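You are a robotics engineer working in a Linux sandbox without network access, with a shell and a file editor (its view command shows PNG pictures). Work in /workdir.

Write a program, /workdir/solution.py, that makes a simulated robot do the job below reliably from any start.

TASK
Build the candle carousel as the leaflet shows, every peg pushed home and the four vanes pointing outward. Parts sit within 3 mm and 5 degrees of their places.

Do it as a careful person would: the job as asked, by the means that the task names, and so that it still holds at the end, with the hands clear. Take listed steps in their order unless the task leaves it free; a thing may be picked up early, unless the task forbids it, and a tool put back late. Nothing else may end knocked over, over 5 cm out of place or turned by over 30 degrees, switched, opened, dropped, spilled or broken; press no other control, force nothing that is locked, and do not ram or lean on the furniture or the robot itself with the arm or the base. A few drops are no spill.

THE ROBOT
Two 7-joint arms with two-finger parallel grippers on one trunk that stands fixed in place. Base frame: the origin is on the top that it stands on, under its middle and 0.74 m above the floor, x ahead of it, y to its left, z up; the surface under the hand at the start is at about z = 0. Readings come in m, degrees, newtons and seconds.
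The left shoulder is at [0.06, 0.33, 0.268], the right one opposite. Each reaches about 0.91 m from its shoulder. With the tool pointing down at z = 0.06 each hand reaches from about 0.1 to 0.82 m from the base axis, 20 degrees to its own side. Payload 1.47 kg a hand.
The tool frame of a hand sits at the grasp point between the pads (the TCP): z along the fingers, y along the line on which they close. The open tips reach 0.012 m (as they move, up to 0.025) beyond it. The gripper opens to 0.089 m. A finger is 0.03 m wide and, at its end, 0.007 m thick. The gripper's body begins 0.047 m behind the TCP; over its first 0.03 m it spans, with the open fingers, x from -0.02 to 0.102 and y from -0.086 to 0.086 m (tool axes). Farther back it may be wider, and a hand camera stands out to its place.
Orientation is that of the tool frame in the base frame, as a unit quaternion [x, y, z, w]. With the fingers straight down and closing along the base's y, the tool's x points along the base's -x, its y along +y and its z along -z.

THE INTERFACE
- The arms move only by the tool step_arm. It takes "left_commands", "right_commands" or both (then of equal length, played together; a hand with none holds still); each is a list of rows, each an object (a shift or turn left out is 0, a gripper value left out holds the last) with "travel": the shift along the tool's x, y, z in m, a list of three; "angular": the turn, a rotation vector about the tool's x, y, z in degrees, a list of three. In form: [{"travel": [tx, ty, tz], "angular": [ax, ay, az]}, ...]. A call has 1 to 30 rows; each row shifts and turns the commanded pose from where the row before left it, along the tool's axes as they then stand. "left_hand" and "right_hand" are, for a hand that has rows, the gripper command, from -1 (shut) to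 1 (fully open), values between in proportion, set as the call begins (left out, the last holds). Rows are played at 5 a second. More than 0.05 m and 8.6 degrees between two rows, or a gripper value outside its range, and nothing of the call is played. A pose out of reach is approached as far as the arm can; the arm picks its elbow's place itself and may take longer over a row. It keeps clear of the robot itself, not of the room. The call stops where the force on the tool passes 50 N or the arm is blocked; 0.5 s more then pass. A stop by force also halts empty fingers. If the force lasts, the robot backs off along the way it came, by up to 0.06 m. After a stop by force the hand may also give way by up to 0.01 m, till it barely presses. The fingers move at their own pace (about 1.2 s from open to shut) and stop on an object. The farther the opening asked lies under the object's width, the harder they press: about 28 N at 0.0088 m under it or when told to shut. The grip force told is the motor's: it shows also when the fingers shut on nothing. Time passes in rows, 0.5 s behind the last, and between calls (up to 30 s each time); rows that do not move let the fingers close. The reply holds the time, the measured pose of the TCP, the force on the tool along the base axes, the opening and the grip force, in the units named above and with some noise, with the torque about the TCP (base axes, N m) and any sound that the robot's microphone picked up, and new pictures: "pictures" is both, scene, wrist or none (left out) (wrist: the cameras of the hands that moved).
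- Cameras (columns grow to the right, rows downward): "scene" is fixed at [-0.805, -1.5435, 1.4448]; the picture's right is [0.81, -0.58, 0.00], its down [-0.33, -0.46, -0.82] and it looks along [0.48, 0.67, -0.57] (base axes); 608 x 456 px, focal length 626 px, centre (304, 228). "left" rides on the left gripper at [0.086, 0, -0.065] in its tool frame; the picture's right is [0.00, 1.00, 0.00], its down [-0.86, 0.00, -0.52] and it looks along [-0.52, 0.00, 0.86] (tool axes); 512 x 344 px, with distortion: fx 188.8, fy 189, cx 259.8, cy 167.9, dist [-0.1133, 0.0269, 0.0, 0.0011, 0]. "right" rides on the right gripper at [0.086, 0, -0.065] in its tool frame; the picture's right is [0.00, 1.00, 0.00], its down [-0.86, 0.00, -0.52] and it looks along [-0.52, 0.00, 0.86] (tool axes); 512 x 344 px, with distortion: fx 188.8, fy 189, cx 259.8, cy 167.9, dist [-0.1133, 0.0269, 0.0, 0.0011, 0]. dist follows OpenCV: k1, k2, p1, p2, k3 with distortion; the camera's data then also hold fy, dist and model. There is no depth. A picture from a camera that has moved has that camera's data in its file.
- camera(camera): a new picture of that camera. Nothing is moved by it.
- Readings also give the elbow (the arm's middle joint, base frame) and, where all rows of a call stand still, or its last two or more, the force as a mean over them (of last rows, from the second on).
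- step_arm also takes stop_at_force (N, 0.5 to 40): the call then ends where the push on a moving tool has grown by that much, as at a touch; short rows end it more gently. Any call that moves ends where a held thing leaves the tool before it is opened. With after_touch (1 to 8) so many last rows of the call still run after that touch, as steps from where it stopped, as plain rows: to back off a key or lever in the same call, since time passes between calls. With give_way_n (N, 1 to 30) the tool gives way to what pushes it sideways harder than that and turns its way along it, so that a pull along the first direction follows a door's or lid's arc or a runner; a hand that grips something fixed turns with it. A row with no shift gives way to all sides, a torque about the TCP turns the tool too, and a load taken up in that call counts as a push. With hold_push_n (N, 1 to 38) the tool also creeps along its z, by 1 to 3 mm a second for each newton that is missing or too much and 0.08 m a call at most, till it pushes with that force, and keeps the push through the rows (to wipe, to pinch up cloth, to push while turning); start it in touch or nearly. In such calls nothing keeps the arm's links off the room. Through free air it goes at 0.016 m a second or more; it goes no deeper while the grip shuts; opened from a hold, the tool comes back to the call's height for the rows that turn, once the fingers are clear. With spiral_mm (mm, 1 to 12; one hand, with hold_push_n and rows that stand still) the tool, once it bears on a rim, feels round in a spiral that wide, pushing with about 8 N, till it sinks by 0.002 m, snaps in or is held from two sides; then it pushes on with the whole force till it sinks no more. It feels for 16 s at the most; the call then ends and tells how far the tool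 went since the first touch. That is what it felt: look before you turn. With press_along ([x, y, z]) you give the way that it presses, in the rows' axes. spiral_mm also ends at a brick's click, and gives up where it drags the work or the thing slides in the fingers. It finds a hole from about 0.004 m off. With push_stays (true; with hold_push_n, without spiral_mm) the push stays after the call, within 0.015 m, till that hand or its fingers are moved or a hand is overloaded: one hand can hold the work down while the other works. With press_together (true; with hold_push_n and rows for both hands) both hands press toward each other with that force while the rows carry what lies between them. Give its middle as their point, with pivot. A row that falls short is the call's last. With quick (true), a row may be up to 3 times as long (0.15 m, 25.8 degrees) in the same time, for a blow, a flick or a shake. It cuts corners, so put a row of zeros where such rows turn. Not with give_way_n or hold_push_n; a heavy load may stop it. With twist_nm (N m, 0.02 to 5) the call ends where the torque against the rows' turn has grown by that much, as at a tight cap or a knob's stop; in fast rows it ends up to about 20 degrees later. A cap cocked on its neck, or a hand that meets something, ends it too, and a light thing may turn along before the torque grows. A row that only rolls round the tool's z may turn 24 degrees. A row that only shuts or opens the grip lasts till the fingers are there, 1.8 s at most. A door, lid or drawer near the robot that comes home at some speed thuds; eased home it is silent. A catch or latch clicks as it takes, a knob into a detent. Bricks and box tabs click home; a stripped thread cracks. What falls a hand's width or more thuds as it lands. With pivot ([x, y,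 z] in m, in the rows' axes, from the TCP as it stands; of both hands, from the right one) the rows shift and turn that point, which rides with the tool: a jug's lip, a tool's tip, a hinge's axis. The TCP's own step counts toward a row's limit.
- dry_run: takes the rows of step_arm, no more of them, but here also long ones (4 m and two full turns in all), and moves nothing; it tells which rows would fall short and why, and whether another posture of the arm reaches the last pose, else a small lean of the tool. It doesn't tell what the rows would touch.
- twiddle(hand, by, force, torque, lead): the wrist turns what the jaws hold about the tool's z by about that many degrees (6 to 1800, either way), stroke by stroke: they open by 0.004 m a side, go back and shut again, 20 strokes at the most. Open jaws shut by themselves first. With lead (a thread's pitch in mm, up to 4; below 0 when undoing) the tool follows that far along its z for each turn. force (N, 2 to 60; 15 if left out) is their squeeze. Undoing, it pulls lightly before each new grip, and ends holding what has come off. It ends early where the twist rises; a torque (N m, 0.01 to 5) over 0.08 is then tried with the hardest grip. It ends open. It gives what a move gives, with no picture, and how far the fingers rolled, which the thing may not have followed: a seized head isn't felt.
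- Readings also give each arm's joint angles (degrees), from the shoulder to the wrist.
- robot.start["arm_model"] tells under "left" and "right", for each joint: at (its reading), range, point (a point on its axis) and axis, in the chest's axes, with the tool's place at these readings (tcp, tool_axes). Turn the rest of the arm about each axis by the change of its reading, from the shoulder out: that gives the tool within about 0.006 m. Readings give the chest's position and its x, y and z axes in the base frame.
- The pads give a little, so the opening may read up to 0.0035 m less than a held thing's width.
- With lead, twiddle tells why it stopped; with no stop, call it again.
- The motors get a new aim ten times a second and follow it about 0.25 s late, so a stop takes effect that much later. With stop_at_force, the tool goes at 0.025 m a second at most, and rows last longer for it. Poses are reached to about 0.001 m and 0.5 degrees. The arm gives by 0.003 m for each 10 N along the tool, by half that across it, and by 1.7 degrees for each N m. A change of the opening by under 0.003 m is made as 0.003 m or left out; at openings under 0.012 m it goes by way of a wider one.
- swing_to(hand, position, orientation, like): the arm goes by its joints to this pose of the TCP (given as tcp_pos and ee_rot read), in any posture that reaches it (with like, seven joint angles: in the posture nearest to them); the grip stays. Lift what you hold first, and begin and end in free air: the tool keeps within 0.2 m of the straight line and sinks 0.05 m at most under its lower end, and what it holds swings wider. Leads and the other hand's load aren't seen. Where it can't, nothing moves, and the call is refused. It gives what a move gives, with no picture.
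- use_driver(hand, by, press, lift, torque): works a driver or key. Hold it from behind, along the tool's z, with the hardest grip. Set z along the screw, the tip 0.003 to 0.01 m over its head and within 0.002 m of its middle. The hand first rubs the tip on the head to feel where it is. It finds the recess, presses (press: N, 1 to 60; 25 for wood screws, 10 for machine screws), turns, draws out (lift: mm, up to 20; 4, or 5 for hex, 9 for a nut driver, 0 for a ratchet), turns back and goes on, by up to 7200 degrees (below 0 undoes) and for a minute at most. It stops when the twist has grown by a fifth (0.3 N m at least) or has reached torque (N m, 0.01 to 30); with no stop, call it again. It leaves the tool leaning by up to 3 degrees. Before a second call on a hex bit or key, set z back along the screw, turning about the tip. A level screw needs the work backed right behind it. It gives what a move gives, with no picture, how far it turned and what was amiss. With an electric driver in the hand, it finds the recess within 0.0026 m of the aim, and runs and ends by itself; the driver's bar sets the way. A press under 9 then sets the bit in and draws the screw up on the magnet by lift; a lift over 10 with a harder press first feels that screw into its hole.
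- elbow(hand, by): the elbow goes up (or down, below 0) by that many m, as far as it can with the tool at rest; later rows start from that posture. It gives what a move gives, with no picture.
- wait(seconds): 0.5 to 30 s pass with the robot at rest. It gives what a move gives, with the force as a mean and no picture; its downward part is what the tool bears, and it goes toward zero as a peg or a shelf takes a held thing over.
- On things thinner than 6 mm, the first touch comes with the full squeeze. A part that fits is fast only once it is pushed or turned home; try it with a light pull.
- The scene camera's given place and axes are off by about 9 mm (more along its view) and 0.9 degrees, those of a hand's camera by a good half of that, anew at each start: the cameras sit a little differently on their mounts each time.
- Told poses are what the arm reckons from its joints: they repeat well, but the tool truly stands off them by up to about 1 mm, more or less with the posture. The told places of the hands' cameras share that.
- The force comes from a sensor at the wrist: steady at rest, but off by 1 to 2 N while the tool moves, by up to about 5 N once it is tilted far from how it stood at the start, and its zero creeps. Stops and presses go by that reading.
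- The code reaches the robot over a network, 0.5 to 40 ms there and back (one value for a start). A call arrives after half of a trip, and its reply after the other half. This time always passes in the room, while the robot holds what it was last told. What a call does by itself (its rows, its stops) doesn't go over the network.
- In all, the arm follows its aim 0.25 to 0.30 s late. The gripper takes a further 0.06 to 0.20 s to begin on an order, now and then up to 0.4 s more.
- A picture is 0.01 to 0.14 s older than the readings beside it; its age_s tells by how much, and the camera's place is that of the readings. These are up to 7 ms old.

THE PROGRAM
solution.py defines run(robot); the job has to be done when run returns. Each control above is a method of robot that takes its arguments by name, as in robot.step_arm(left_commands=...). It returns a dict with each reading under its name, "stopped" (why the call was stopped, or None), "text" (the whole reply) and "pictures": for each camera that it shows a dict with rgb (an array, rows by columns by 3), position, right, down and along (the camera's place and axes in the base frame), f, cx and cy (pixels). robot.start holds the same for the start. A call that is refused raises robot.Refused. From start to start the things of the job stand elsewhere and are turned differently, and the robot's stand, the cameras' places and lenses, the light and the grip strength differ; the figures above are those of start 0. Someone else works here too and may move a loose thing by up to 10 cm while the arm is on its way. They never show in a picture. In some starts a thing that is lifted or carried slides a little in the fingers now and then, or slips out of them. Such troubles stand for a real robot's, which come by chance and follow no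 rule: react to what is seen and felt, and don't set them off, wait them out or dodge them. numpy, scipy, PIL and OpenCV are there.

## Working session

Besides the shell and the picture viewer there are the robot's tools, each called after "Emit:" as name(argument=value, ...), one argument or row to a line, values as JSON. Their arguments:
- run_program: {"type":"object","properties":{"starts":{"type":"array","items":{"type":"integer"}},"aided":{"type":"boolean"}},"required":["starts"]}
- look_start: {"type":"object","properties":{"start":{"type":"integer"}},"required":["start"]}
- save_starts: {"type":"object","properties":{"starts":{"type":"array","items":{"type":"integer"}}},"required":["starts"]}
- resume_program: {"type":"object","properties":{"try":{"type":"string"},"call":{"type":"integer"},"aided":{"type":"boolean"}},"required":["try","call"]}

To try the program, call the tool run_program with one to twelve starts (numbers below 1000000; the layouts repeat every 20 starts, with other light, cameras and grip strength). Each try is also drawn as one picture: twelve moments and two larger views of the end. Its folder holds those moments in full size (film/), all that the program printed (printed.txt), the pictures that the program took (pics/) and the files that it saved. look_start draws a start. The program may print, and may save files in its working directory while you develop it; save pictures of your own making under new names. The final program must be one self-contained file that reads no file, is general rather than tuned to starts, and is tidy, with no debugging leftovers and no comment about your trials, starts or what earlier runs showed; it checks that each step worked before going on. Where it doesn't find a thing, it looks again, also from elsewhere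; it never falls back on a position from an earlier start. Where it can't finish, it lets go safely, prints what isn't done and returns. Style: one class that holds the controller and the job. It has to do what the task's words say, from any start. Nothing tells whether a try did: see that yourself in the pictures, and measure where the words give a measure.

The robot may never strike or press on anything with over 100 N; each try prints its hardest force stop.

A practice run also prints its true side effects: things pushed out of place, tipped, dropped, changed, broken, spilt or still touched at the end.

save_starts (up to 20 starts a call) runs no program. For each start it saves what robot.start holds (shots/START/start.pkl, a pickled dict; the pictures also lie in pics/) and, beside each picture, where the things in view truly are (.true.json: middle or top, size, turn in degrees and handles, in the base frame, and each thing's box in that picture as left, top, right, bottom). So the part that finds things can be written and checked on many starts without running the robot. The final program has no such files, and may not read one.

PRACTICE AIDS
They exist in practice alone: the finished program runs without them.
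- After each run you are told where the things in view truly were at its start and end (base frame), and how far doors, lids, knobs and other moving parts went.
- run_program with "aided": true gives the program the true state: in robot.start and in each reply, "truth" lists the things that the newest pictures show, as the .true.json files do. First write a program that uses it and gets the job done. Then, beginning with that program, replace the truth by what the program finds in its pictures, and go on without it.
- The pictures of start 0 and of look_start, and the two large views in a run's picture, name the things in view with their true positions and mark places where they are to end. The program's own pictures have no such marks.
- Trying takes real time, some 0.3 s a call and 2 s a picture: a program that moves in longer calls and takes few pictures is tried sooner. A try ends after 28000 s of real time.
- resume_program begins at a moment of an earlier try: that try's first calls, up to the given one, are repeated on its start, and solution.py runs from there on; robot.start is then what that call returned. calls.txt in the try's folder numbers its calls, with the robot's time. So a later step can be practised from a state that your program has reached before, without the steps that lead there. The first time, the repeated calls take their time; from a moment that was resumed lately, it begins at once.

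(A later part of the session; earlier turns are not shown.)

```bash
cd /workdir; wc -l src/*.py; cat src/a_head.py; cat src/b_model.py
```

```text
  100 src/a_head.py
  181 src/b_model.py
  198 src/c_parts.py
  236 src/d_see.py
  145 src/e_find.py
  124 src/f_plan.py
  796 src/g_job.py
 1780 total
"""Builds the candle carousel with the two hand cameras and the wrist force sensors.

Every part is a small model of convex solids.  A model is found in the pictures by colour and
then fitted to their edges; the same fit calibrates the cameras and measures how a part sits
in the fingers.  Lengths are in millimetres, angles in degrees, poses are 4 x 4 matrices.
"""
import contextlib
import functools
import heapq
import itertools
from types import SimpleNamespace as Record

import cv2
import numpy as np
from scipy import ndimage
from scipy.spatial import ConvexHull
from scipy.spatial.transform import Rotation


# ------------------------------------------------------------------ poses

X, Y, Z = np.eye(3)


def shift(x=0.0, y=0.0, z=0.0):
    pose = np.eye(4)
    pose[:3, 3] = x, y, z
    return pose


def turn(axis, degrees):
    """Rotation about 'x', 'y', 'z' or about a unit vector."""
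    if isinstance(axis, str):
        axis = np.eye(3)["xyz".index(axis)]
    pose = np.eye(4)
    pose[:3, :3] = cv2.Rodrigues(np.radians(degrees) * np.asarray(axis, float))[0]
    return pose


def turns(axis, *angles):
    return [turn(axis, angle) for angle in angles]


def from_twist(twist):
    """Pose from a shift and a rotation vector."""
    pose = turn(twist[3:], 1.0)
    pose[:3, 3] = twist[:3]
    return pose


def to_twist(pose):
    return np.r_[pose[:3, 3], Rotation.from_matrix(pose[:3, :3]).as_rotvec(degrees=True)]


def inverse(pose):
    result = np.eye(4)
    result[:3, :3] = pose[:3, :3].T
    result[:3, 3] = -pose[:3, :3].T @ pose[:3, 3]
    return result


def rigid(pose):
    """The nearest pose whose axes are square to each other."""
    left, _, right = np.linalg.svd(pose[:3, :3])
    result = shift(*pose[:3, 3])
    result[:3, :3] = left @ right
    return result


def apart(a, b):
    """Distance and angle between two poses."""
    return np.linalg.norm(to_twist(inverse(a) @ b).reshape(2, 3), axis=1)


def carry(pose, points):
    return np.asarray(points, float) @ pose[:3, :3].T + pose[:3, 3]


def unit(vectors):
    return vectors / np.maximum(np.linalg.norm(vectors, axis=-1, keepdims=True), 1e-9)


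def heading(vector):
    return np.degrees(np.arctan2(vector[1], vector[0]))


def wrap(angle, period=360.0):
    return (angle + period / 2) % period - period / 2


def footprint(pose):
    """A pose's place and heading on the table."""
    return shift(*pose[:2, 3]) @ turn("z", heading(pose[:3, 0]))


def lean(pose):
    """Angle between a pose's z axis and the vertical."""
    return np.degrees(np.arccos(np.clip(pose[2, 2], -1, 1)))


# ------------------------------------------------------------------ models

UNKNOWN, TABLE, FELT, WOOD, BROWN, GREEN, RED, BRASS, WAX, HOLE, STEEL, HAND = range(12)
SPACING = 1.5


def turned(profile, stuff, at=(0, 0)):
    """Cones about an upright axis through the (radius, height) pairs of a profile."""
    return [Record(cone=(*at, z0, z1, r0, r1), stuff=stuff)
            for (r0, z0), (r1, z1) in zip(profile, profile[1:]) if z1 > z0]


def disc(radius, low, high, stuff, at=(0, 0)):
    return turned([(radius, low), (radius, high)], stuff, at)


def block(xs, ys, zs, stuff):
    return [Record(corners=np.array(list(itertools.product(xs, ys, zs)), float), stuff=stuff)]


def round_hole(radius, z, at=(0, 0)):
    return disc(radius, z - 0.03, z + 0.03, HOLE, at)


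def square_hole(half, z, at):
    return block((at[0] - half, at[0] + half), (at[1] - half, at[1] + half), (z - 0.03, z + 0.03), HOLE)


def faces_and_edges(corners):
    hull = ConvexHull(corners)
    edges = {tuple(sorted(np.delete(face, k)))
             for i, face in enumerate(hull.simplices) for k, j in enumerate(hull.neighbors[i])
             if hull.equations[i, :3] @ hull.equations[j, :3] < 0.9999}
    return np.unique(hull.equations.round(6), axis=0), sorted(edges)


def model(*groups):
    """Joins solids into a model with samples along all lines that can show as edges."""
    solids = [solid for group in groups for solid in group]
    cones = [solid for solid in solids if hasattr(solid, "cone")]
    flats = [solid for solid in solids if hasattr(solid, "corners")]
    points, tangents, flanks, planes, balls, rims = [], [], [], [], [], set()

    def stations(length):
        count = max(1, round(length / SPACING))
        return (np.arange(count) + 0.5) / count

    for solid in cones:
        x, y, z0, z1, r0, r1 = solid.cone
        balls.append([x, y, (z0 + z1) / 2, np.hypot(max(r0, r1), (z1 - z0) / 2)])
        thin = int(z1 - z0 < 0.1)
        for radius, z in ((r0, z0), (r1, z1))[thin:]:
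            if radius > 1 and (x, y, radius, z) not in rims:
                rims.add((x, y, radius, z))
                angle = 2 * np.pi * stations(2 * np.pi * radius)
                cos, sin = np.cos(angle), np.sin(angle)
                points.append(np.c_[x + radius * cos, y + radius * sin, z + 0 * cos])
                tangents.append(np.c_[-sin, cos, 0 * cos])
        if not thin:
            flanks += [(x, y, z0 + s * (z1 - z0), r0 + s * (r1 - r0), (r1 - r0) / (z1 - z0))
                       for s in stations(z1 - z0)]
    for solid in flats:
        faces, edges = faces_and_edges(solid.corners)
        planes.append(faces)
        middle = solid.corners.mean(0)
        balls.append([*middle, np.linalg.norm(solid.corners - middle, axis=1).max()])
        for a, b in (solid.corners[list(edge)] for edge in edges):
            if np.linalg.norm(b - a) > 1:
                along = stations(np.linalg.norm(b - a))[:, None]
                points.append(a + along * (b - a))
                tangents.append(unit(b - a) + 0 * along)
    points = np.vstack(points)
    middle = (points.min(0) + points.max(0)) / 2
    return Record(cones=[solid.cone for solid in cones], planes=planes, balls=np.array(balls),
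                  stuff=[solid.stuff for solid in cones + flats], points=points,
                  tangents=np.vstack(tangents), flanks=np.array(flanks).reshape(-1, 5), middle=middle,
                  half=points.max(0) - middle, radius=np.linalg.norm(points - middle, axis=1).max() + 2)


def hit_cone(cone, eye, rays):
    """Depths at which rays enter a cone, and the normals there."""
    x, y, z0, z1, r0, r1 = cone
    slope = (r1 - r0) / (z1 - z0)
    ex, ey, radius = eye[0] - x, eye[1] - y, r0 + slope * (eye[2] - z0)
    a = rays[:, 0] ** 2 + rays[:, 1] ** 2 - (slope * rays[:, 2]) ** 2
    b = ex * rays[:, 0] + ey * rays[:, 1] - slope * radius * rays[:, 2]
    with np.errstate(all="ignore"):
        side = (-b - np.sqrt(b * b - a * (ex * ex + ey * ey - radius * radius))) / a
        height = eye[2] + side * rays[:, 2]
        side = np.where((height >= z0) & (height <= z1) & (side > 0), side, np.inf)
        down = rays[:, 2] < 0
        cap = (np.where(down, z1, z0) - eye[2]) / rays[:, 2]
        on_cap = np.hypot(ex + cap * rays[:, 0], ey + cap * rays[:, 1]) <= np.where(down, r1, r0)
        cap = np.where(on_cap & (cap > 0), cap, np.inf)
    depth = np.minimum(side, cap)
    reach = np.where(np.isfinite(depth), depth, 0)[:, None]
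    normal = unit(np.c_[unit([ex, ey] + reach * rays[:, :2]), np.full(len(rays), -slope)])
    normal[cap < side] = np.outer(np.where(down, 1, -1), [0, 0, 1])[cap < side]
    return depth, normal


def hit_planes(planes, eye, rays):
    """Depths at which rays enter a convex solid with flat faces, and the normals there."""
    rate = rays @ planes[:, :3].T
    rate[np.abs(rate) < 1e-12] = 1e-12
    depth = -(planes[:, :3] @ eye + planes[:, 3]) / rate
    entry = np.where(rate < 0, depth, -np.inf)
    near, far = entry.max(1), np.where(rate > 0, depth, np.inf).min(1)
    return np.where((near <= far) & (near > 0), near, np.inf), planes[entry.argmax(1), :3]


def cast(placed, rays):
    """What rays from a camera meet first; placed holds (model, pose in the camera's frame)."""
    hit = Record(depth=np.full(len(rays), np.inf), owner=np.full(len(rays), -1),
                 stuff=np.full(len(rays), UNKNOWN), normal=np.zeros((len(rays), 3)))

    def through(ball, radius, directions):
        return np.flatnonzero(directions @ ball > np.sqrt(ball @ ball - radius ** 2)
                              if ball @ ball > radius ** 2 else np.ones(len(directions), bool))

    for owner, (shape, pose) in enumerate(placed):
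        close = through(carry(pose, shape.middle), shape.radius, rays)
        if not len(close):
            continue
        eye, local = inverse(pose)[:3, 3], rays[close] @ pose[:3, :3]
        for k, solid in enumerate(shape.cones + shape.planes):
            some = through(shape.balls[k, :3] - eye, shape.balls[k, 3], local)
            if len(some):
                depth, normal = (hit_cone if k < len(shape.cones) else hit_planes)(solid, eye, local[some])
                first = depth < hit.depth[close[some]]
                index = close[some[first]]
                hit.depth[index], hit.owner[index], hit.stuff[index] = depth[first], owner, shape.stuff[k]
                hit.normal[index] = normal[first] @ pose[:3, :3].T
    return hit


def outline(shape, eye):
    """Edge samples of a model with the outlines that its cones show to an eye."""
    x, y, z, radius, slope = shape.flanks.T
    away = np.hypot(eye[0] - x, eye[1] - y)
    cos = (radius + slope * (eye[2] - z)) / np.maximum(away, 1e-6)
    seen = np.abs(cos) < 1
    points, tangents = [shape.points], [shape.tangents]
    for side in (-1, 1):
        angle = np.arctan2(eye[1] - y, eye[0] - x) + side * np.arccos(np.clip(cos, -1, 1))
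        points.append(np.c_[x + radius * np.cos(angle), y + radius * np.sin(angle), z][seen])
        tangents.append(unit(np.c_[slope * np.cos(angle), slope * np.sin(angle), 1 + 0 * z])[seen])
    return np.vstack(points), np.vstack(tangents)




def clearance(shape, pose, points, limit=30.0):
    """Distances, up to a limit, from points to a model; below zero inside it.  Holes count as filled."""
    local = carry(inverse(pose), points)
    result = np.full(len(local), limit)
    close = np.flatnonzero((np.abs(local - shape.middle) < shape.half + limit).all(1))
    if len(close):
        local = local[close]
        gaps = [result[close]] + [(local @ faces[:, :3].T + faces[:, 3]).max(1) for faces in shape.planes]
        if shape.cones:
            x, y, z0, z1, r0, r1 = np.array(shape.cones).T[..., None]
            z = local[:, 2]
            aside = np.hypot(local[:, 0] - x, local[:, 1] - y) - r0 - (r1 - r0) * np.clip((z - z0) / (z1 - z0), 0, 1)
            beyond = np.maximum(z0 - z, z - z1)
            gaps.append(np.where((aside > 0) & (beyond > 0), np.hypot(aside, beyond), np.maximum(aside, beyond)).min(0))
        result[close] = np.min(gaps, axis=0)
    return result


def skin(shape, eyes, count):
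    """Points of a model's surface as seen from several eyes, with their normals and stuffs."""
    random, found = np.random.default_rng(0), []
    for eye in eyes:
        aims = random.uniform(shape.points.min(0), shape.points.max(0), (4 * count, 3))
        rays = unit(aims - eye)
        hit = cast([(shape, shift(*-eye))], rays)
        met = hit.owner == 0
        found.append(np.c_[eye + hit.depth[met, None] * rays[met], hit.normal[met], hit.stuff[met]])
    found = random.permutation(np.vstack(found))[:count]
    return found[:, :3], found[:, 3:6], found[:, 6].astype(int)
```

```bash
cd /workdir; cat src/c_parts.py; cat src/d_see.py
```

```text
# ------------------------------------------------------------------ the kit

SOCKETS = [(-50, 0), (50, 0)]
CUPS = [(x, y) for x in (-43.8, 43.8) for y in (-52.1, 52.1)]
VANE_RACK = [(-75 + 60 * k, -185.1) for k in range(4)]
CANDLE_RACK = [(-60, 140 + 45 * k) for k in range(4)]
PILLAR_RACK = [(25, 215), (25, 270)]
SPINDLE_RACK = (30, 140)
FELT_LEVEL, BASE_LEVEL = 12.0, 16.0

BOARD = model(
    block((-150, 150), (-330, 330), (0, 11.95), WOOD), block((-142.5, 142.5), (-322.5, 322.5), (11.9, 12), FELT),
    block((-95.2, 125.3), (-209.2, -171.2), (12, 27.5), WOOD), *[square_hole(3.5, 27.5, at) for at in VANE_RACK],
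    block((-75.1, -45.1), (120.2, 295.3), (12, 24), WOOD), *[round_hole(7.3, 24, at) for at in CANDLE_RACK],
    block((10, 40), (195.3, 290.3), (12, 27), WOOD), *[round_hole(4.3, 27, at) for at in PILLAR_RACK],
    disc(20, 12, 27.2, WOOD, SPINDLE_RACK), round_hole(2.8, 27.2, SPINDLE_RACK))
BASE = model(
    turned([(86, 2.5), (86, 10), (82, 16.1)], BROWN), disc(9, 16.1, 28, BRASS), round_hole(2.7, 28),
    *[disc(12, 16.1, 31, GREEN, at) + round_hole(4.1, 31, at) for at in SOCKETS],
    *[turned([(13.8, 16.1), (13.8, 19.7), (10.1, 19.7), (10.1, 30.6)], BRASS, at) + round_hole(7.1, 30.6, at)
      for at in CUPS])
SPINDLE = model(
    turned([(1.2, 0), (2, 1.5), (2, 16)], STEEL), disc(29, 16, 21, WOOD),
    turned([(3.9, 21), (3.9, 154.8), (2.3, 154.8), (2.3, 178.5), (1.2, 180)], BRASS),
    *[turned([(7.7, 26), (0.5, 60.3)], GREEN, carry(turn("z", angle), (19, 0, 0))[:2]) for angle in (30, 150, 270)])
PILLAR_HALF = [(2.8, 0), (3.9, 1.5), (3.9, 14), (8, 14), (8, 25.3), (5.6, 29.5), (7.7, 33), (5.8, 37), (7.5, 55)]
PILLAR = model(turned(PILLAR_HALF + [(7.9, 69)] + [(r, 138 - z) for r, z in PILLAR_HALF[::-1]], WOOD))
YOKE = model(block((-64, 64), (-12, 12), (0, 16), GREEN),
             *[round_hole(4.2, z, (x, 0)) for x in (-50, 0, 50) for z in (0, 16)])
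CANDLE = model(turned([(6.1, 0), (7.15, 1.1), (7.15, 66.7), (0.8, 75)], WAX))
HUB = model(disc(28.5, 0, 20, RED), round_hole(2.4, 0), round_hole(2.4, 20),
            *[square_hole(3.5, 20, at) for at in ((18, 0), (0, 18), (-18, 0), (0, -18))])
BLADE_HALF = [(29, 8.0), (79.5, 22.6), (85.1, 20.9), (89.5, 9.7), (91.5, 0)]
BLADE_FRAME = shift(z=5.7) @ turn("x", 27)
BLADE = carry(BLADE_FRAME, [(x, side * y, z) for x, y in BLADE_HALF for side in (-1, 1) for z in (-0.7, 0.7)])
VANE = model(block((-5.9, 29), (-6, 6), (0, 11.4), WOOD), block((-3.4, 3.4), (-3.4, 3.4), (-14, 0), WOOD),
             [Record(corners=np.unique(BLADE, axis=0), stuff=WOOD)])


# ------------------------------------------------------------------ the robot and its surroundings

DOWN = np.diag([-1.0, 1.0, -1.0, 1.0])
MOUNT = shift(86, 0, -65) @ turn("y", -31.13) @ turn("z", 90)
MOUNT_SPREAD = (5, 5, 12, 0.7, 0.7, 0.7)
ARM_SPREAD = (0.5, 0.5, 0.5, 0.1, 0.1, 0.1)
WIDE_OPEN = 89.0

# Boxes round a finger (from its tip) and round the rest of the hand, each with the pitch of its test points.
FINGER_BOXES = [((-15.5, 15.5), (0, 8), (-18, 0), 3), ((-15.5, 15.5), (0, 14), (-48, -18), 5),
                ((-19, 19), (3, 25), (-62, -36), 8), ((-19, 19), (15, 42), (-80, -46), 8)]
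BODY_BOXES = [((-25, 25), (-52, 52), (-64, -47), 9), ((-38, 38), (-54, 54), (-150, -64), 13),
              ((70, 104), (-15, 15), (-90, -47), 9), ((35, 95), (-15, 15), (-125, -75), 15),
              ((-55, -35), (-18, 18), (-120, -85), 15), ((-48, 48), (-48, 48), (-290, -150), 24)]
FINGER = model(*[block(*box[:3], HAND) for box in FINGER_BOXES])
BODY = model(*[block(*box[:3], HAND) for box in BODY_BOXES])
PALM = model(block((-38, 38), (-60, 60), (-120, -47), HAND))


def leaning(xs, ys, low, top, slope):
    """A block whose top is shifted along x."""
    return [Record(stuff=UNKNOWN, corners=np.array(
        [(x + slope * (z - low), y, z) for x, y, z in itertools.product(xs, ys, (low, top))], float))]


# The table, the mast and the arms' feet; and, in the board's frame, the room left for what stands behind it.
STAND = model(block((-150, 900), (-700, 700), (-40, 0), UNKNOWN), disc(55, 0, 75, UNKNOWN),
              block((-120, 75), (-32, 32), (70, 118), UNKNOWN), leaning((-25, 25), (-25, 25), 110, 800, -0.24),
              disc(66, 0, 300, UNKNOWN, (60, 330)), disc(66, 0, 300, UNKNOWN, (60, -330)))
BEYOND = model(leaning((155, 400), (-450, 80), 0, 275, 0.36), leaning((180, 400), (80, 400), 0, 110, 0.36))


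def finger_reach(opening):
    """How far the fingertips stand beyond the TCP."""
    return 25.0 - 13.0 * (max(opening, 0) / WIDE_OPEN) ** 2.3


def finger_poses(opening):
    tip = shift(0, opening / 2, finger_reach(opening))
    return [tip, turn("z", 180) @ tip]


def hand_solids(opening, body=PALM):
    return [(FINGER, pose) for pose in finger_poses(opening)] + [(body, np.eye(4))]


def shell(boxes):
    """Grids of points on the faces of boxes."""
    points = []
    for *sides, pitch in boxes:
        grid = np.array(list(itertools.product(*[np.linspace(a, b, int(np.ceil((b - a) / pitch)) + 1) for a, b in sides])))
        points.append(grid[(grid[..., None] == np.array(sides)).any((1, 2))])
    return np.vstack(points)


TIP_POINTS, LINK_POINTS = shell(FINGER_BOXES[:2]), shell(FINGER_BOXES[2:])
# The wrist joint stands out from the hand's axis, to whichever side the arm chooses.
WRIST_POINTS = [carry(turn("z", angle), (radius, 0, z)) for angle in range(0, 360, 15)
                for radius, z in ((72, -200), (100, -207), (122, -247), (100, -287))]
BODY_POINTS = np.vstack([shell(BODY_BOXES), WRIST_POINTS])


@functools.lru_cache
def hand_points(opening):
    """Test points on the fingertips, and on the rest of the hand."""
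    poses = finger_poses(opening)
    return (np.vstack([carry(pose, TIP_POINTS) for pose in poses]),
            np.vstack([carry(pose, LINK_POINTS) for pose in poses] + [BODY_POINTS]))


@functools.lru_cache
def hand_corners(opening):
    points = np.vstack(hand_points(opening))
    return points[ConvexHull(points).vertices]


# ------------------------------------------------------------------ kinds of part

def about(height, poses):
    """Turns about a point on the z axis."""
    return [shift(z=height) @ pose @ shift(z=-height) for pose in poses]


def resting(shape, attitude):
    """A model in an attitude with its middle over the origin and its foot on z = 0."""
    x, y, _ = carry(attitude, shape.middle)
    return shift(-x, -y, -carry(attitude, shape.points)[:, 2].min()) @ attitude


def grips(site, closing, width, cost=0.0, depths=(4,), final=(1, -1), handovers=1, skews=(0,)):
    """Grasps of a site from all sides.  The site lies a depth up the pads, at their middle or near a corner.

    A grasp from above with the hand one of the final ways round can set the part into its seat;
    the other grasps are some handovers away from that.  Fingers that come askew right the part as they close.
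    """
    closing, found = np.asarray(closing, float), []
    first = unit(np.cross(closing, np.cross(X if abs(closing[2]) > 0.99 else -Z, closing)))
    places = [(depth, 0) for depth in depths] + [(depths[-1], -10), (depths[-1], 10)]
    for angle, flip, (rank, (depth, aside)), skew in itertools.product(range(0, 360, 15), (1, -1), enumerate(places), skews):
        frame, back = shift(*site), shift(-aside, 0, depth - finger_reach(width))
        along = carry(turn(closing, angle), first)
        frame[:3, :3] = np.c_[np.cross(flip * closing, along), flip * closing, along]
        found.append(Record(pose=frame @ turn("x", skew) @ back, hold=frame @ back, skew=skew, width=width, site=np.array(site),
                            cost=cost + 1.5 * min(rank, 2) + 0.7 * abs(skew),
                            handovers=0 if flip in final and along[2] < -0.2 else handovers))
    return found


def make_kind(name, shape, stuff, attitudes, twins=(), count=1, grasps=(), seats=(), racks=(), folds=1, reversible=False,
              entry=14, hover=12, aside=0, play=(0.3, 0.3, 0.3, 1, 1, 1), cell=3, yaw_step=15, levels=(0, 6, 12, 20, 28),
              spread=(8, 8, 5, 10, 10, 15)):
    """What is known of a kind of part.

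    attitudes: how it can lie; twins: turns that leave it looking much the same; folds, reversible: its symmetry;
    entry: how far over its seat it begins to engage; hover, aside: where the camera sees it and its seat;
    play: how it can move when seated; the rest steers the search for it.
    """
    rests = [resting(shape, attitude) for attitude in attitudes]
    ceiling = min(max(carry(rest, shape.points)[:, 2].max() for rest in rests) + levels[-1] + 2 * cell, 150)
    symmetries = [spin @ flip for spin in turns("z", *np.arange(folds) * 360 / folds)
                  for flip in about(shape.middle[2], turns("x", 0, 180))[:1 + reversible]]
    return Record(name=name, model=shape, stuff=stuff, rests=rests, twins=list(twins),
                  count=count, grasps=grasps, seats=seats, racks=racks, folds=folds, reversible=reversible,
                  symmetries=np.array(symmetries), entry=entry, hover=hover, aside=aside, play=play, cell=cell,
                  yaw_step=yaw_step, levels=levels, spread=spread, ceiling=ceiling,
                  near=np.array(spread) * (0.5, 0.5, 0.16, 0.2, 0.2, 0.33))


ROUND = 24
KINDS = {kind.name: kind for kind in (
    make_kind("board", BOARD, FELT, turns("y", 0), cell=6, yaw_step=3, levels=(0,), spread=(20, 20, 0.01, 0.01, 0.01, 5)),
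    make_kind("base", BASE, BROWN, turns("y", 0), turns("z", -8, 8), cell=4, yaw_step=5, levels=(14.5,),
              spread=(20, 20, 1, 0.5, 0.5, 10)),
    make_kind("spindle", SPINDLE, GREEN, turns("y", 0, 99.6), turns("z", 30, 60, 90), folds=ROUND, entry=12,
              grasps=grips((0, 0, 143), Y, 7.8, depths=(9, 4)) + grips((0, 0, 95), Y, 7.8, 3, depths=(9, 4)),
              seats=[shift(z=16)], racks=[shift(*SPINDLE_RACK, FELT_LEVEL) @ turn("z", -90)], play=(0.4, 0.4, 0.3, 4, 4, 20)),
    make_kind("pillar", PILLAR, WOOD, turns("y", 0, 78, 90), count=2, folds=ROUND, reversible=True, yaw_step=10,
              grasps=grips((0, 0, 108), Y, 16, depths=(15, 4)) + grips((0, 0, 69), Y, 16, 4),
              seats=[shift(*at, 17) for at in SOCKETS], racks=[shift(*at, FELT_LEVEL + 1) for at in PILLAR_RACK]),
    make_kind("yoke", YOKE, GREEN, turns("y", 0, 12, 90) + turns("x", 90), about(8, turns("x", 45, 90)), folds=2, reversible=True,
              yaw_step=10, entry=55, aside=30, seats=[shift(z=141)],
              grasps=grips((0, 0, 8), Y, 24) + grips((44, 0, 8), Y, 24, final=()) + grips((44, 0, 8), Z, 16, final=())),
    make_kind("candle", CANDLE, WAX, turns("y", 0, 75, 90, 105), about(37.5, turns("x", 180)), count=4, folds=ROUND, entry=15,
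              grasps=grips((0, 0, 56), Y, 14, depths=(8, 4)) + grips((0, 0, 14), Y, 14, final=()),
              seats=[shift(*at, 16) for at in CUPS], racks=[shift(*at, FELT_LEVEL) for at in CANDLE_RACK]),
    make_kind("hub", HUB, RED, turns("y", 0, 90), about(10, turns("z", 15, 30, 45, 60, 75) + turns("x", 180)), folds=4, entry=25,
              hover=38, seats=[shift(z=171) @ turn("z", 45)], play=(4, 4, 0.5, 1, 1, 10),
              grasps=[grasp for spin in turns("z", 0, 22.5, 45, 67.5) for grasp in grips((0, 0, 10), spin[:3, 1], 57, depths=(5,))
                      + grips(17 * spin[:3, 0] + 10 * Z, Z, 20, depths=(8,), final=())]),
    make_kind("vane", VANE, WOOD, [pitch @ roll for pitch in turns("y", -12, 0, 12) for roll in turns("x", *range(0, 360, 30))],
              about(5.7, turns("x", *range(30, 360, 30))), count=4, entry=14, spread=(8, 8, 5, 20, 20, 15), play=(0.4, 0.4, 0.6, 3, 3, 3),
              seats=[spin @ shift(18, 0, 20) for spin in turns("z", 0, 90, 180, 270)],
              racks=[shift(*at, 28.7) @ turn("z", -90) @ turn("y", 4) for at in VANE_RACK],
              grasps=grips((10, 0, 5.6), Y, 12, depths=(3.5, 1), final=(1,), handovers=2, skews=(0, -14, 14))
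              + grips((20, 0, 5.6), Z, 11.2, depths=(3, 0), final=(), handovers=2)
              + grips(carry(BLADE_FRAME, (70.5, -11, 0)), BLADE_FRAME[:3, 2], 1.6, final=())
              + grips(carry(BLADE_FRAME, (70.5, 11, 0)), BLADE_FRAME[:3, 2], 1.6, final=())
              + grips((0, 0, -8), X, 6.6, 2, final=()) + grips((0, 0, -8), Y, 6.6, 2, final=())))}
ORDER = ("spindle", "pillar", "yoke", "candle", "hub", "vane")
# ------------------------------------------------------------------ pictures

# Tint, warmth and lightness from log RGB, and their mean and spread for each stuff.
SHADE = np.array([[1.0, -1.5, 0.5], [0.045, 1.045, -0.955], [1 / 3, 1 / 3, 1 / 3]])
COLOURS = {TABLE: ((0.00, -0.01, -0.33), (0.02, 0.03, 0.22)), FELT: ((-0.10, -0.17, -1.0), (0.025, 0.035, 0.22)),
           WOOD: ((0.03, 0.18, -0.68), (0.03, 0.06, 0.3)), BROWN: ((0.27, 0.10, -1.2), (0.05, 0.1, 0.25)),
           GREEN: ((-0.58, 0.17, -1.3), (0.15, 0.08, 0.35)), RED: ((0.78, -0.10, -1.1), (0.18, 0.07, 0.35)),
           BRASS: ((-0.03, 0.60, -1.3), (0.12, 0.22, 0.45)), WAX: ((-0.015, 0.05, -0.48), (0.02, 0.025, 0.25)),
           HAND: ((0.0, -0.2, -1.9), (0.07, 0.1, 0.3))}


def likeness(shades, widen=1.0):
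    """For each shade, how likely it is to belong to each stuff."""
    odds = np.zeros((HAND + 1, len(shades)), np.float32)
    for stuff, (mean, spread) in COLOURS.items():
        distance = (shades - np.float32(mean)) ** 2 @ np.float32(spread) ** -2 / widen ** 2
        odds[stuff] = (1 + distance / 12) ** -8 / np.prod(spread) / widen ** 3
    odds /= odds.sum(0) + 3.0
    odds[[UNKNOWN, HOLE, STEEL, HAND]] = 1
    return odds


def shades_of(colours):
    return np.float32(np.log(colours + 0.06) @ SHADE.T)


def make_view(rgb, lens, tool, camera, opening):
    """A picture with the likeness of every pixel.  The colour cast is taken from the felt and the table.

    Paint may be whitened by glare, and what lies in the shadow between the fingers may be lighter than it looks.
    """
    image = np.float32(rgb) / 255
    colours = cv2.GaussianBlur(image, (0, 0), 0.7).reshape(-1, 3)
    some, tinge = shades_of(colours[::37]), np.zeros(3, np.float32)
    for widen in (3, 3, 2, 2, 1.5, 1.5, 1, 1):
        odds = likeness(some - tinge, widen)
        tinge = sum(odds[k] @ (some - np.float32(COLOURS[k][0])) for k in (FELT, TABLE)) / (odds[[FELT, TABLE]].sum() + 20)
    odds = likeness(shades_of(colours) - tinge)
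    balanced = (colours + 0.06) / np.exp(np.linalg.solve(SHADE, tinge * (1, 1, 0))) - 0.06
    bright = np.flatnonzero(balanced.min(1) > 0.2)
    for share in (0.55, 0.8, 0.93):
        bare = likeness(shades_of(balanced[bright] - share * balanced[bright].min(1, keepdims=True)), 1.3)
        for paint in (RED, GREEN):
            odds[paint, bright] = np.maximum(odds[paint, bright], bare[paint])
    if opening < 65:
        rays = pixel_rays(lens, image.shape[:2]).reshape(-1, 3) @ camera.mount[:3, :3].T
        _, y, z = (camera.mount[:3, 3] - rays * camera.mount[0, 3] / np.minimum(rays[:, :1], -1e-3)).T
        shadow = np.flatnonzero((np.abs(y) < opening / 2 + 3) & (z < finger_reach(opening) + 6))
        for gain in (1.7, 3, 5):
            odds[:, shadow] = np.maximum(odds[:, shadow], likeness(shades_of(gain * colours[shadow]) - tinge))
    return Record(image=image, looks=np.uint8(255 * odds).reshape(-1, *image.shape[:2]), lens=lens, tool=tool,
                  slack=np.eye(4), camera=camera, opening=opening)


def colour_at(view, stuff, pixels):
    height, width = view.image.shape[:2]
    column, row = (np.clip(pixels[..., k] + 0.5, 0, size - 1).astype(int) for k, size in enumerate((width, height)))
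    return view.looks[stuff, row, column] / np.float32(255)


def project(view, points):
    """Pixels of points in the camera's frame; far outside the picture for those out of view."""
    fx, fy, cx, cy, k1, k2, p1, p2, k3 = view.lens
    depth = np.maximum(points[..., 2], 1e-3)
    a, b = np.clip(points[..., 0] / depth, -4, 4), np.clip(points[..., 1] / depth, -4, 4)
    r = a * a + b * b
    gain = 1 + r * (k1 + r * (k2 + r * k3))
    pixels = np.stack([fx * (a * gain + 2 * p1 * a * b + p2 * (r + 2 * a * a)) + cx,
                       fy * (b * gain + p1 * (r + 2 * b * b) + 2 * p2 * a * b) + cy], -1)
    pixels[points[..., 2] < 5] = -1e4
    return pixels


@functools.lru_cache
def pixel_rays(lens, size):
    fx, fy, cx, cy, *bend = lens
    grid = np.float32(np.mgrid[:size[0], :size[1]][::-1].reshape(2, -1).T)
    flat = cv2.undistortPoints(grid[:, None], np.array([[fx, 0, cx], [0, fy, cy], [0, 0, 1]]), np.array(bend))[:, 0]
    return unit(np.c_[flat, np.ones(len(flat))]).reshape(*size, 3)


def within(view, pixels, border=2):
    height, width = view.image.shape[:2]
    return ((pixels > border) & (pixels < [width - 1 - border, height - 1 - border])).all(-1)


def sample(image, pixels, how=cv2.INTER_LINEAR):
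    """Values of an image at an array of pixels."""
    flat = pixels.reshape(-1, 2).astype(np.float32)
    padded = np.resize(flat, (len(flat) // 1024 + 1, 1024, 2))
    values = cv2.remap(image, padded, None, how, borderMode=cv2.BORDER_REPLICATE)
    return values.reshape(-1, *image.shape[2:])[:len(flat)].reshape(*pixels.shape[:-1], *image.shape[2:])


def camera_pose(view):
    return view.tool @ view.slack @ view.camera.mount


def in_camera(view, thing):
    """Pose of a thing in a view's camera frame; a held thing's pose is kept in the tool's frame."""
    return inverse(view.camera.mount if thing.held else camera_pose(view)) @ thing.pose


def staged(view, things):
    return [(thing.model, in_camera(view, thing)) for thing in things] + \
           [(shape, inverse(view.camera.mount) @ pose) for shape, pose in hand_solids(view.opening)]


def visible_edges(view, things, owner, most=900):
    """Edge samples of things[owner] that a view shows, with the stuff on their two sides."""
    placed = staged(view, things)
    shape, pose = placed[owner]
    local, tangents = outline(shape, inverse(pose)[:3, 3])
    points, tangents = carry(pose, local), tangents @ pose[:3, :3].T
    pixels = project(view, points)
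    pitch = np.linalg.norm(project(view, points + SPACING * tangents) - pixels, axis=1)
    keep = np.flatnonzero(within(view, pixels, 4) & (pitch > 0.2))
    keep = keep[cast(placed, unit(points[keep])).depth > np.linalg.norm(points[keep], axis=1) - 0.5]
    points, tangents = points[keep], tangents[keep]
    reach = np.linalg.norm(points, axis=1)
    across = unit(np.cross(tangents, points)) * (points[:, 2:] ** 2 / reach[:, None] / view.lens[0])
    a, b, wide_a, wide_b = (cast(placed, unit(points + k * across)) for k in (-0.4, 0.4, -2.0, 2.0))
    step = np.abs(np.minimum(a.depth, 1e4) - np.minimum(b.depth, 1e4)) > 6
    crease = (a.normal * b.normal).sum(1) < 0.6
    good = ((a.owner == owner) | (b.owner == owner)) & ((a.stuff != b.stuff) | step | crease)
    for side in (wide_a, wide_b):
        good &= (side.stuff != HAND) | (side.depth > reach + 3)
    good &= (a.stuff == wide_a.stuff) & (b.stuff == wide_b.stuff)
    weight = np.minimum(pitch[keep] / 2, 1) * np.where(a.stuff != b.stuff, 1, np.where(step, 0.4, 0.2))
    good = np.flatnonzero(good)
    stride = len(good) // most + 1
    good = good[::stride]
    return Record(points=local[keep[good]], tangents=tangents[good] @ pose[:3, :3],
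                  across=across[good] @ pose[:3, :3], weight=np.minimum(weight[good] * stride, 1),
                  sides=np.c_[a.stuff, b.stuff][good], own=np.c_[a.owner, b.owner][good] == owner)


def edge_frames(view, pose, edges):
    """Pixels and picture normals of edge samples at a pose."""
    points = carry(pose, edges.points)
    pixels = project(view, points)
    along = unit(project(view, points + 0.1 * edges.tangents @ pose[:3, :3].T) - pixels)
    normals = np.c_[-along[:, 1], along[:, 0]]
    across = project(view, points + edges.across @ pose[:3, :3].T) - pixels
    return pixels, normals * np.sign((normals * across).sum(1))[:, None]


def find_edges(view, pixels, normals, edges, reach):
    """Offset along each normal to the best step between the expected colours, and its quality."""
    offsets = np.arange(-np.ceil(reach) - 2, np.ceil(reach) + 2.1, 0.5)
    line = pixels[:, None] + offsets[:, None] * normals[:, None]
    along = np.c_[-normals[:, 1], normals[:, 0]][:, None]
    profile = sum(sample(view.image, line + k * along, cv2.INTER_CUBIC) for k in (-0.8, 0, 0.8)) / 3
    change = profile[:, 4:-2] - profile[:, 2:-4]
    grey = change.mean(2)
    strength = np.sqrt(grey ** 2 + 4 * ((change - grey[..., None]) ** 2).mean(2))
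    before, here, after = strength[:, :-2], strength[:, 1:-1], strength[:, 2:]
    offsets = offsets[4:-4]
    contrast = here / (profile[:, 4:-4].mean(2) + 0.15)
    quality = ((here >= before) & (here > after)) * contrast ** 2 / (contrast ** 2 + 0.05 ** 2)
    first, second = (colour_at(view, edges.sides[:, k, None], line) for k in (0, 1))
    doubt = np.where(edges.own, 0.85, 0.4)
    match = (1 - doubt[:, :1] * (1 - first[:, :-8])) * (1 - doubt[:, 1:] * (1 - second[:, 8:]))
    swapped = np.maximum(first[:, 8:] - first[:, :-8], 0) + np.maximum(second[:, :-8] - second[:, 8:], 0)
    quality *= np.sqrt(match) * np.maximum(1 - swapped, 0.05)
    rank = quality * contrast ** 0.3 * np.exp(-(offsets / reach) ** 2)
    best = np.arange(len(pixels)), rank.argmax(1)
    bend = np.minimum(before[best] - 2 * here[best] + after[best], -1e-9)
    return offsets[best[1]] + 0.25 * np.clip((before[best] - after[best]) / bend, -1, 1), quality[best]


def make_thing(kind, pose, held=False):
    return Record(kind=kind, model=kind.model, pose=pose, held=held, home=False)


def free(thing, spread, pivot=None, prior=None, riders=(), axes=np.eye(4)):
    """Lets a fit move a thing, and its riders with it, by about spread along and about the outer axes."""
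    prior = thing.pose if prior is None else prior
    pivot = carry(prior, thing.model.middle) if pivot is None else pivot
    return Record(holder=thing, key="pose", prior=prior, spread=spread, frame=inverse(prior) @ shift(*pivot) @ axes,
                  riders=riders)


def free_mount(camera):
    return Record(holder=camera, key="mount", prior=camera.told_mount, spread=MOUNT_SPREAD, frame=np.eye(4), riders=())


def free_view(view):
    return Record(holder=view, key="slack", prior=np.eye(4), spread=ARM_SPREAD, frame=np.eye(4), riders=())


def fit(views, things, slots, reaches=(4, 2.5, 1.5)):
    """Moves what the slots set free till the things' edges lie on those of the pictures.

    Each free thing gets a score: the share of its visible edges that was found.
    """
    column = {id(mover): k for k, slot in enumerate(slots) for mover in (slot.holder, *slot.riders)}
    stiffness = np.concatenate([np.asarray(slot.spread, float) ** -2 for slot in slots])
    owners = [k for k, thing in enumerate(things) if id(thing) in column]
    for reach in reaches:
        pairs = [(view, things[k], visible_edges(view, things, k)) for view in views for k in owners]
        pairs = [pair for pair in pairs if len(pair[2].points) > 3]
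        for _ in range(2):
            marks = []
            for view, thing, edges in pairs:
                pixels, normals = edge_frames(view, in_camera(view, thing), edges)
                offset, quality = find_edges(view, pixels, normals, edges, reach)
                marks.append((pixels + offset[:, None] * normals, normals, quality))
            for softness in (reach / 2, reach / 3):
                hessian = np.diag(stiffness)
                pull = -stiffness * np.concatenate([to_twist(
                    inverse(slot.prior @ slot.frame) @ getattr(slot.holder, slot.key) @ slot.frame) for slot in slots])
                tally = {id(things[k]): np.zeros(2) for k in owners}
                for (view, thing, edges), (targets, normals, quality) in zip(pairs, marks):
                    slot = slots[column[id(thing)]]
                    points = carry(in_camera(view, thing), edges.points)
                    pixels = project(view, points + 0.01 * np.eye(4, 3, -1)[:, None])
                    error = ((targets - pixels[0]) * normals).sum(1)
                    slope = ((pixels[1:] - pixels[0]) * normals).sum(2).T / 0.01
                    frames = [(thing, in_camera(view, slot.holder) @ slot.frame, 1), (view.camera, np.eye(4), -1)]
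                    frames += [] if thing.held else [(view, inverse(view.camera.mount), -1)]
                    frames = [frame for frame in frames if id(frame[0]) in column]
                    jacobian = np.hstack([sign * np.c_[slope @ frame[:3, :3], np.radians(
                        np.cross(points - frame[:3, 3], slope) @ frame[:3, :3])] for _, frame, sign in frames])
                    index = np.concatenate([6 * column[id(frame[0])] + np.arange(6) for frame in frames])
                    weight = edges.weight * quality / (1 + (error / softness) ** 2) ** 2
                    hessian[np.ix_(index, index)] += jacobian.T @ (jacobian * weight[:, None])
                    pull[index] += jacobian.T @ (weight * error)
                    tally[id(thing)] += edges.weight @ (quality / (1 + (error / 0.9) ** 4)), edges.weight.sum()
                for slot, twist in zip(slots, np.linalg.solve(hessian, pull).reshape(-1, 6)):
                    frame = getattr(slot.holder, slot.key) @ slot.frame
                    for mover in (slot.holder, *slot.riders):
                        setattr(mover, slot.key, rigid(frame @ from_twist(twist) @ inverse(frame) @ getattr(mover, slot.key)))
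    for k in owners:
        found, things[k].shown = tally[id(things[k])]
        things[k].score = found / max(things[k].shown, 10)
```

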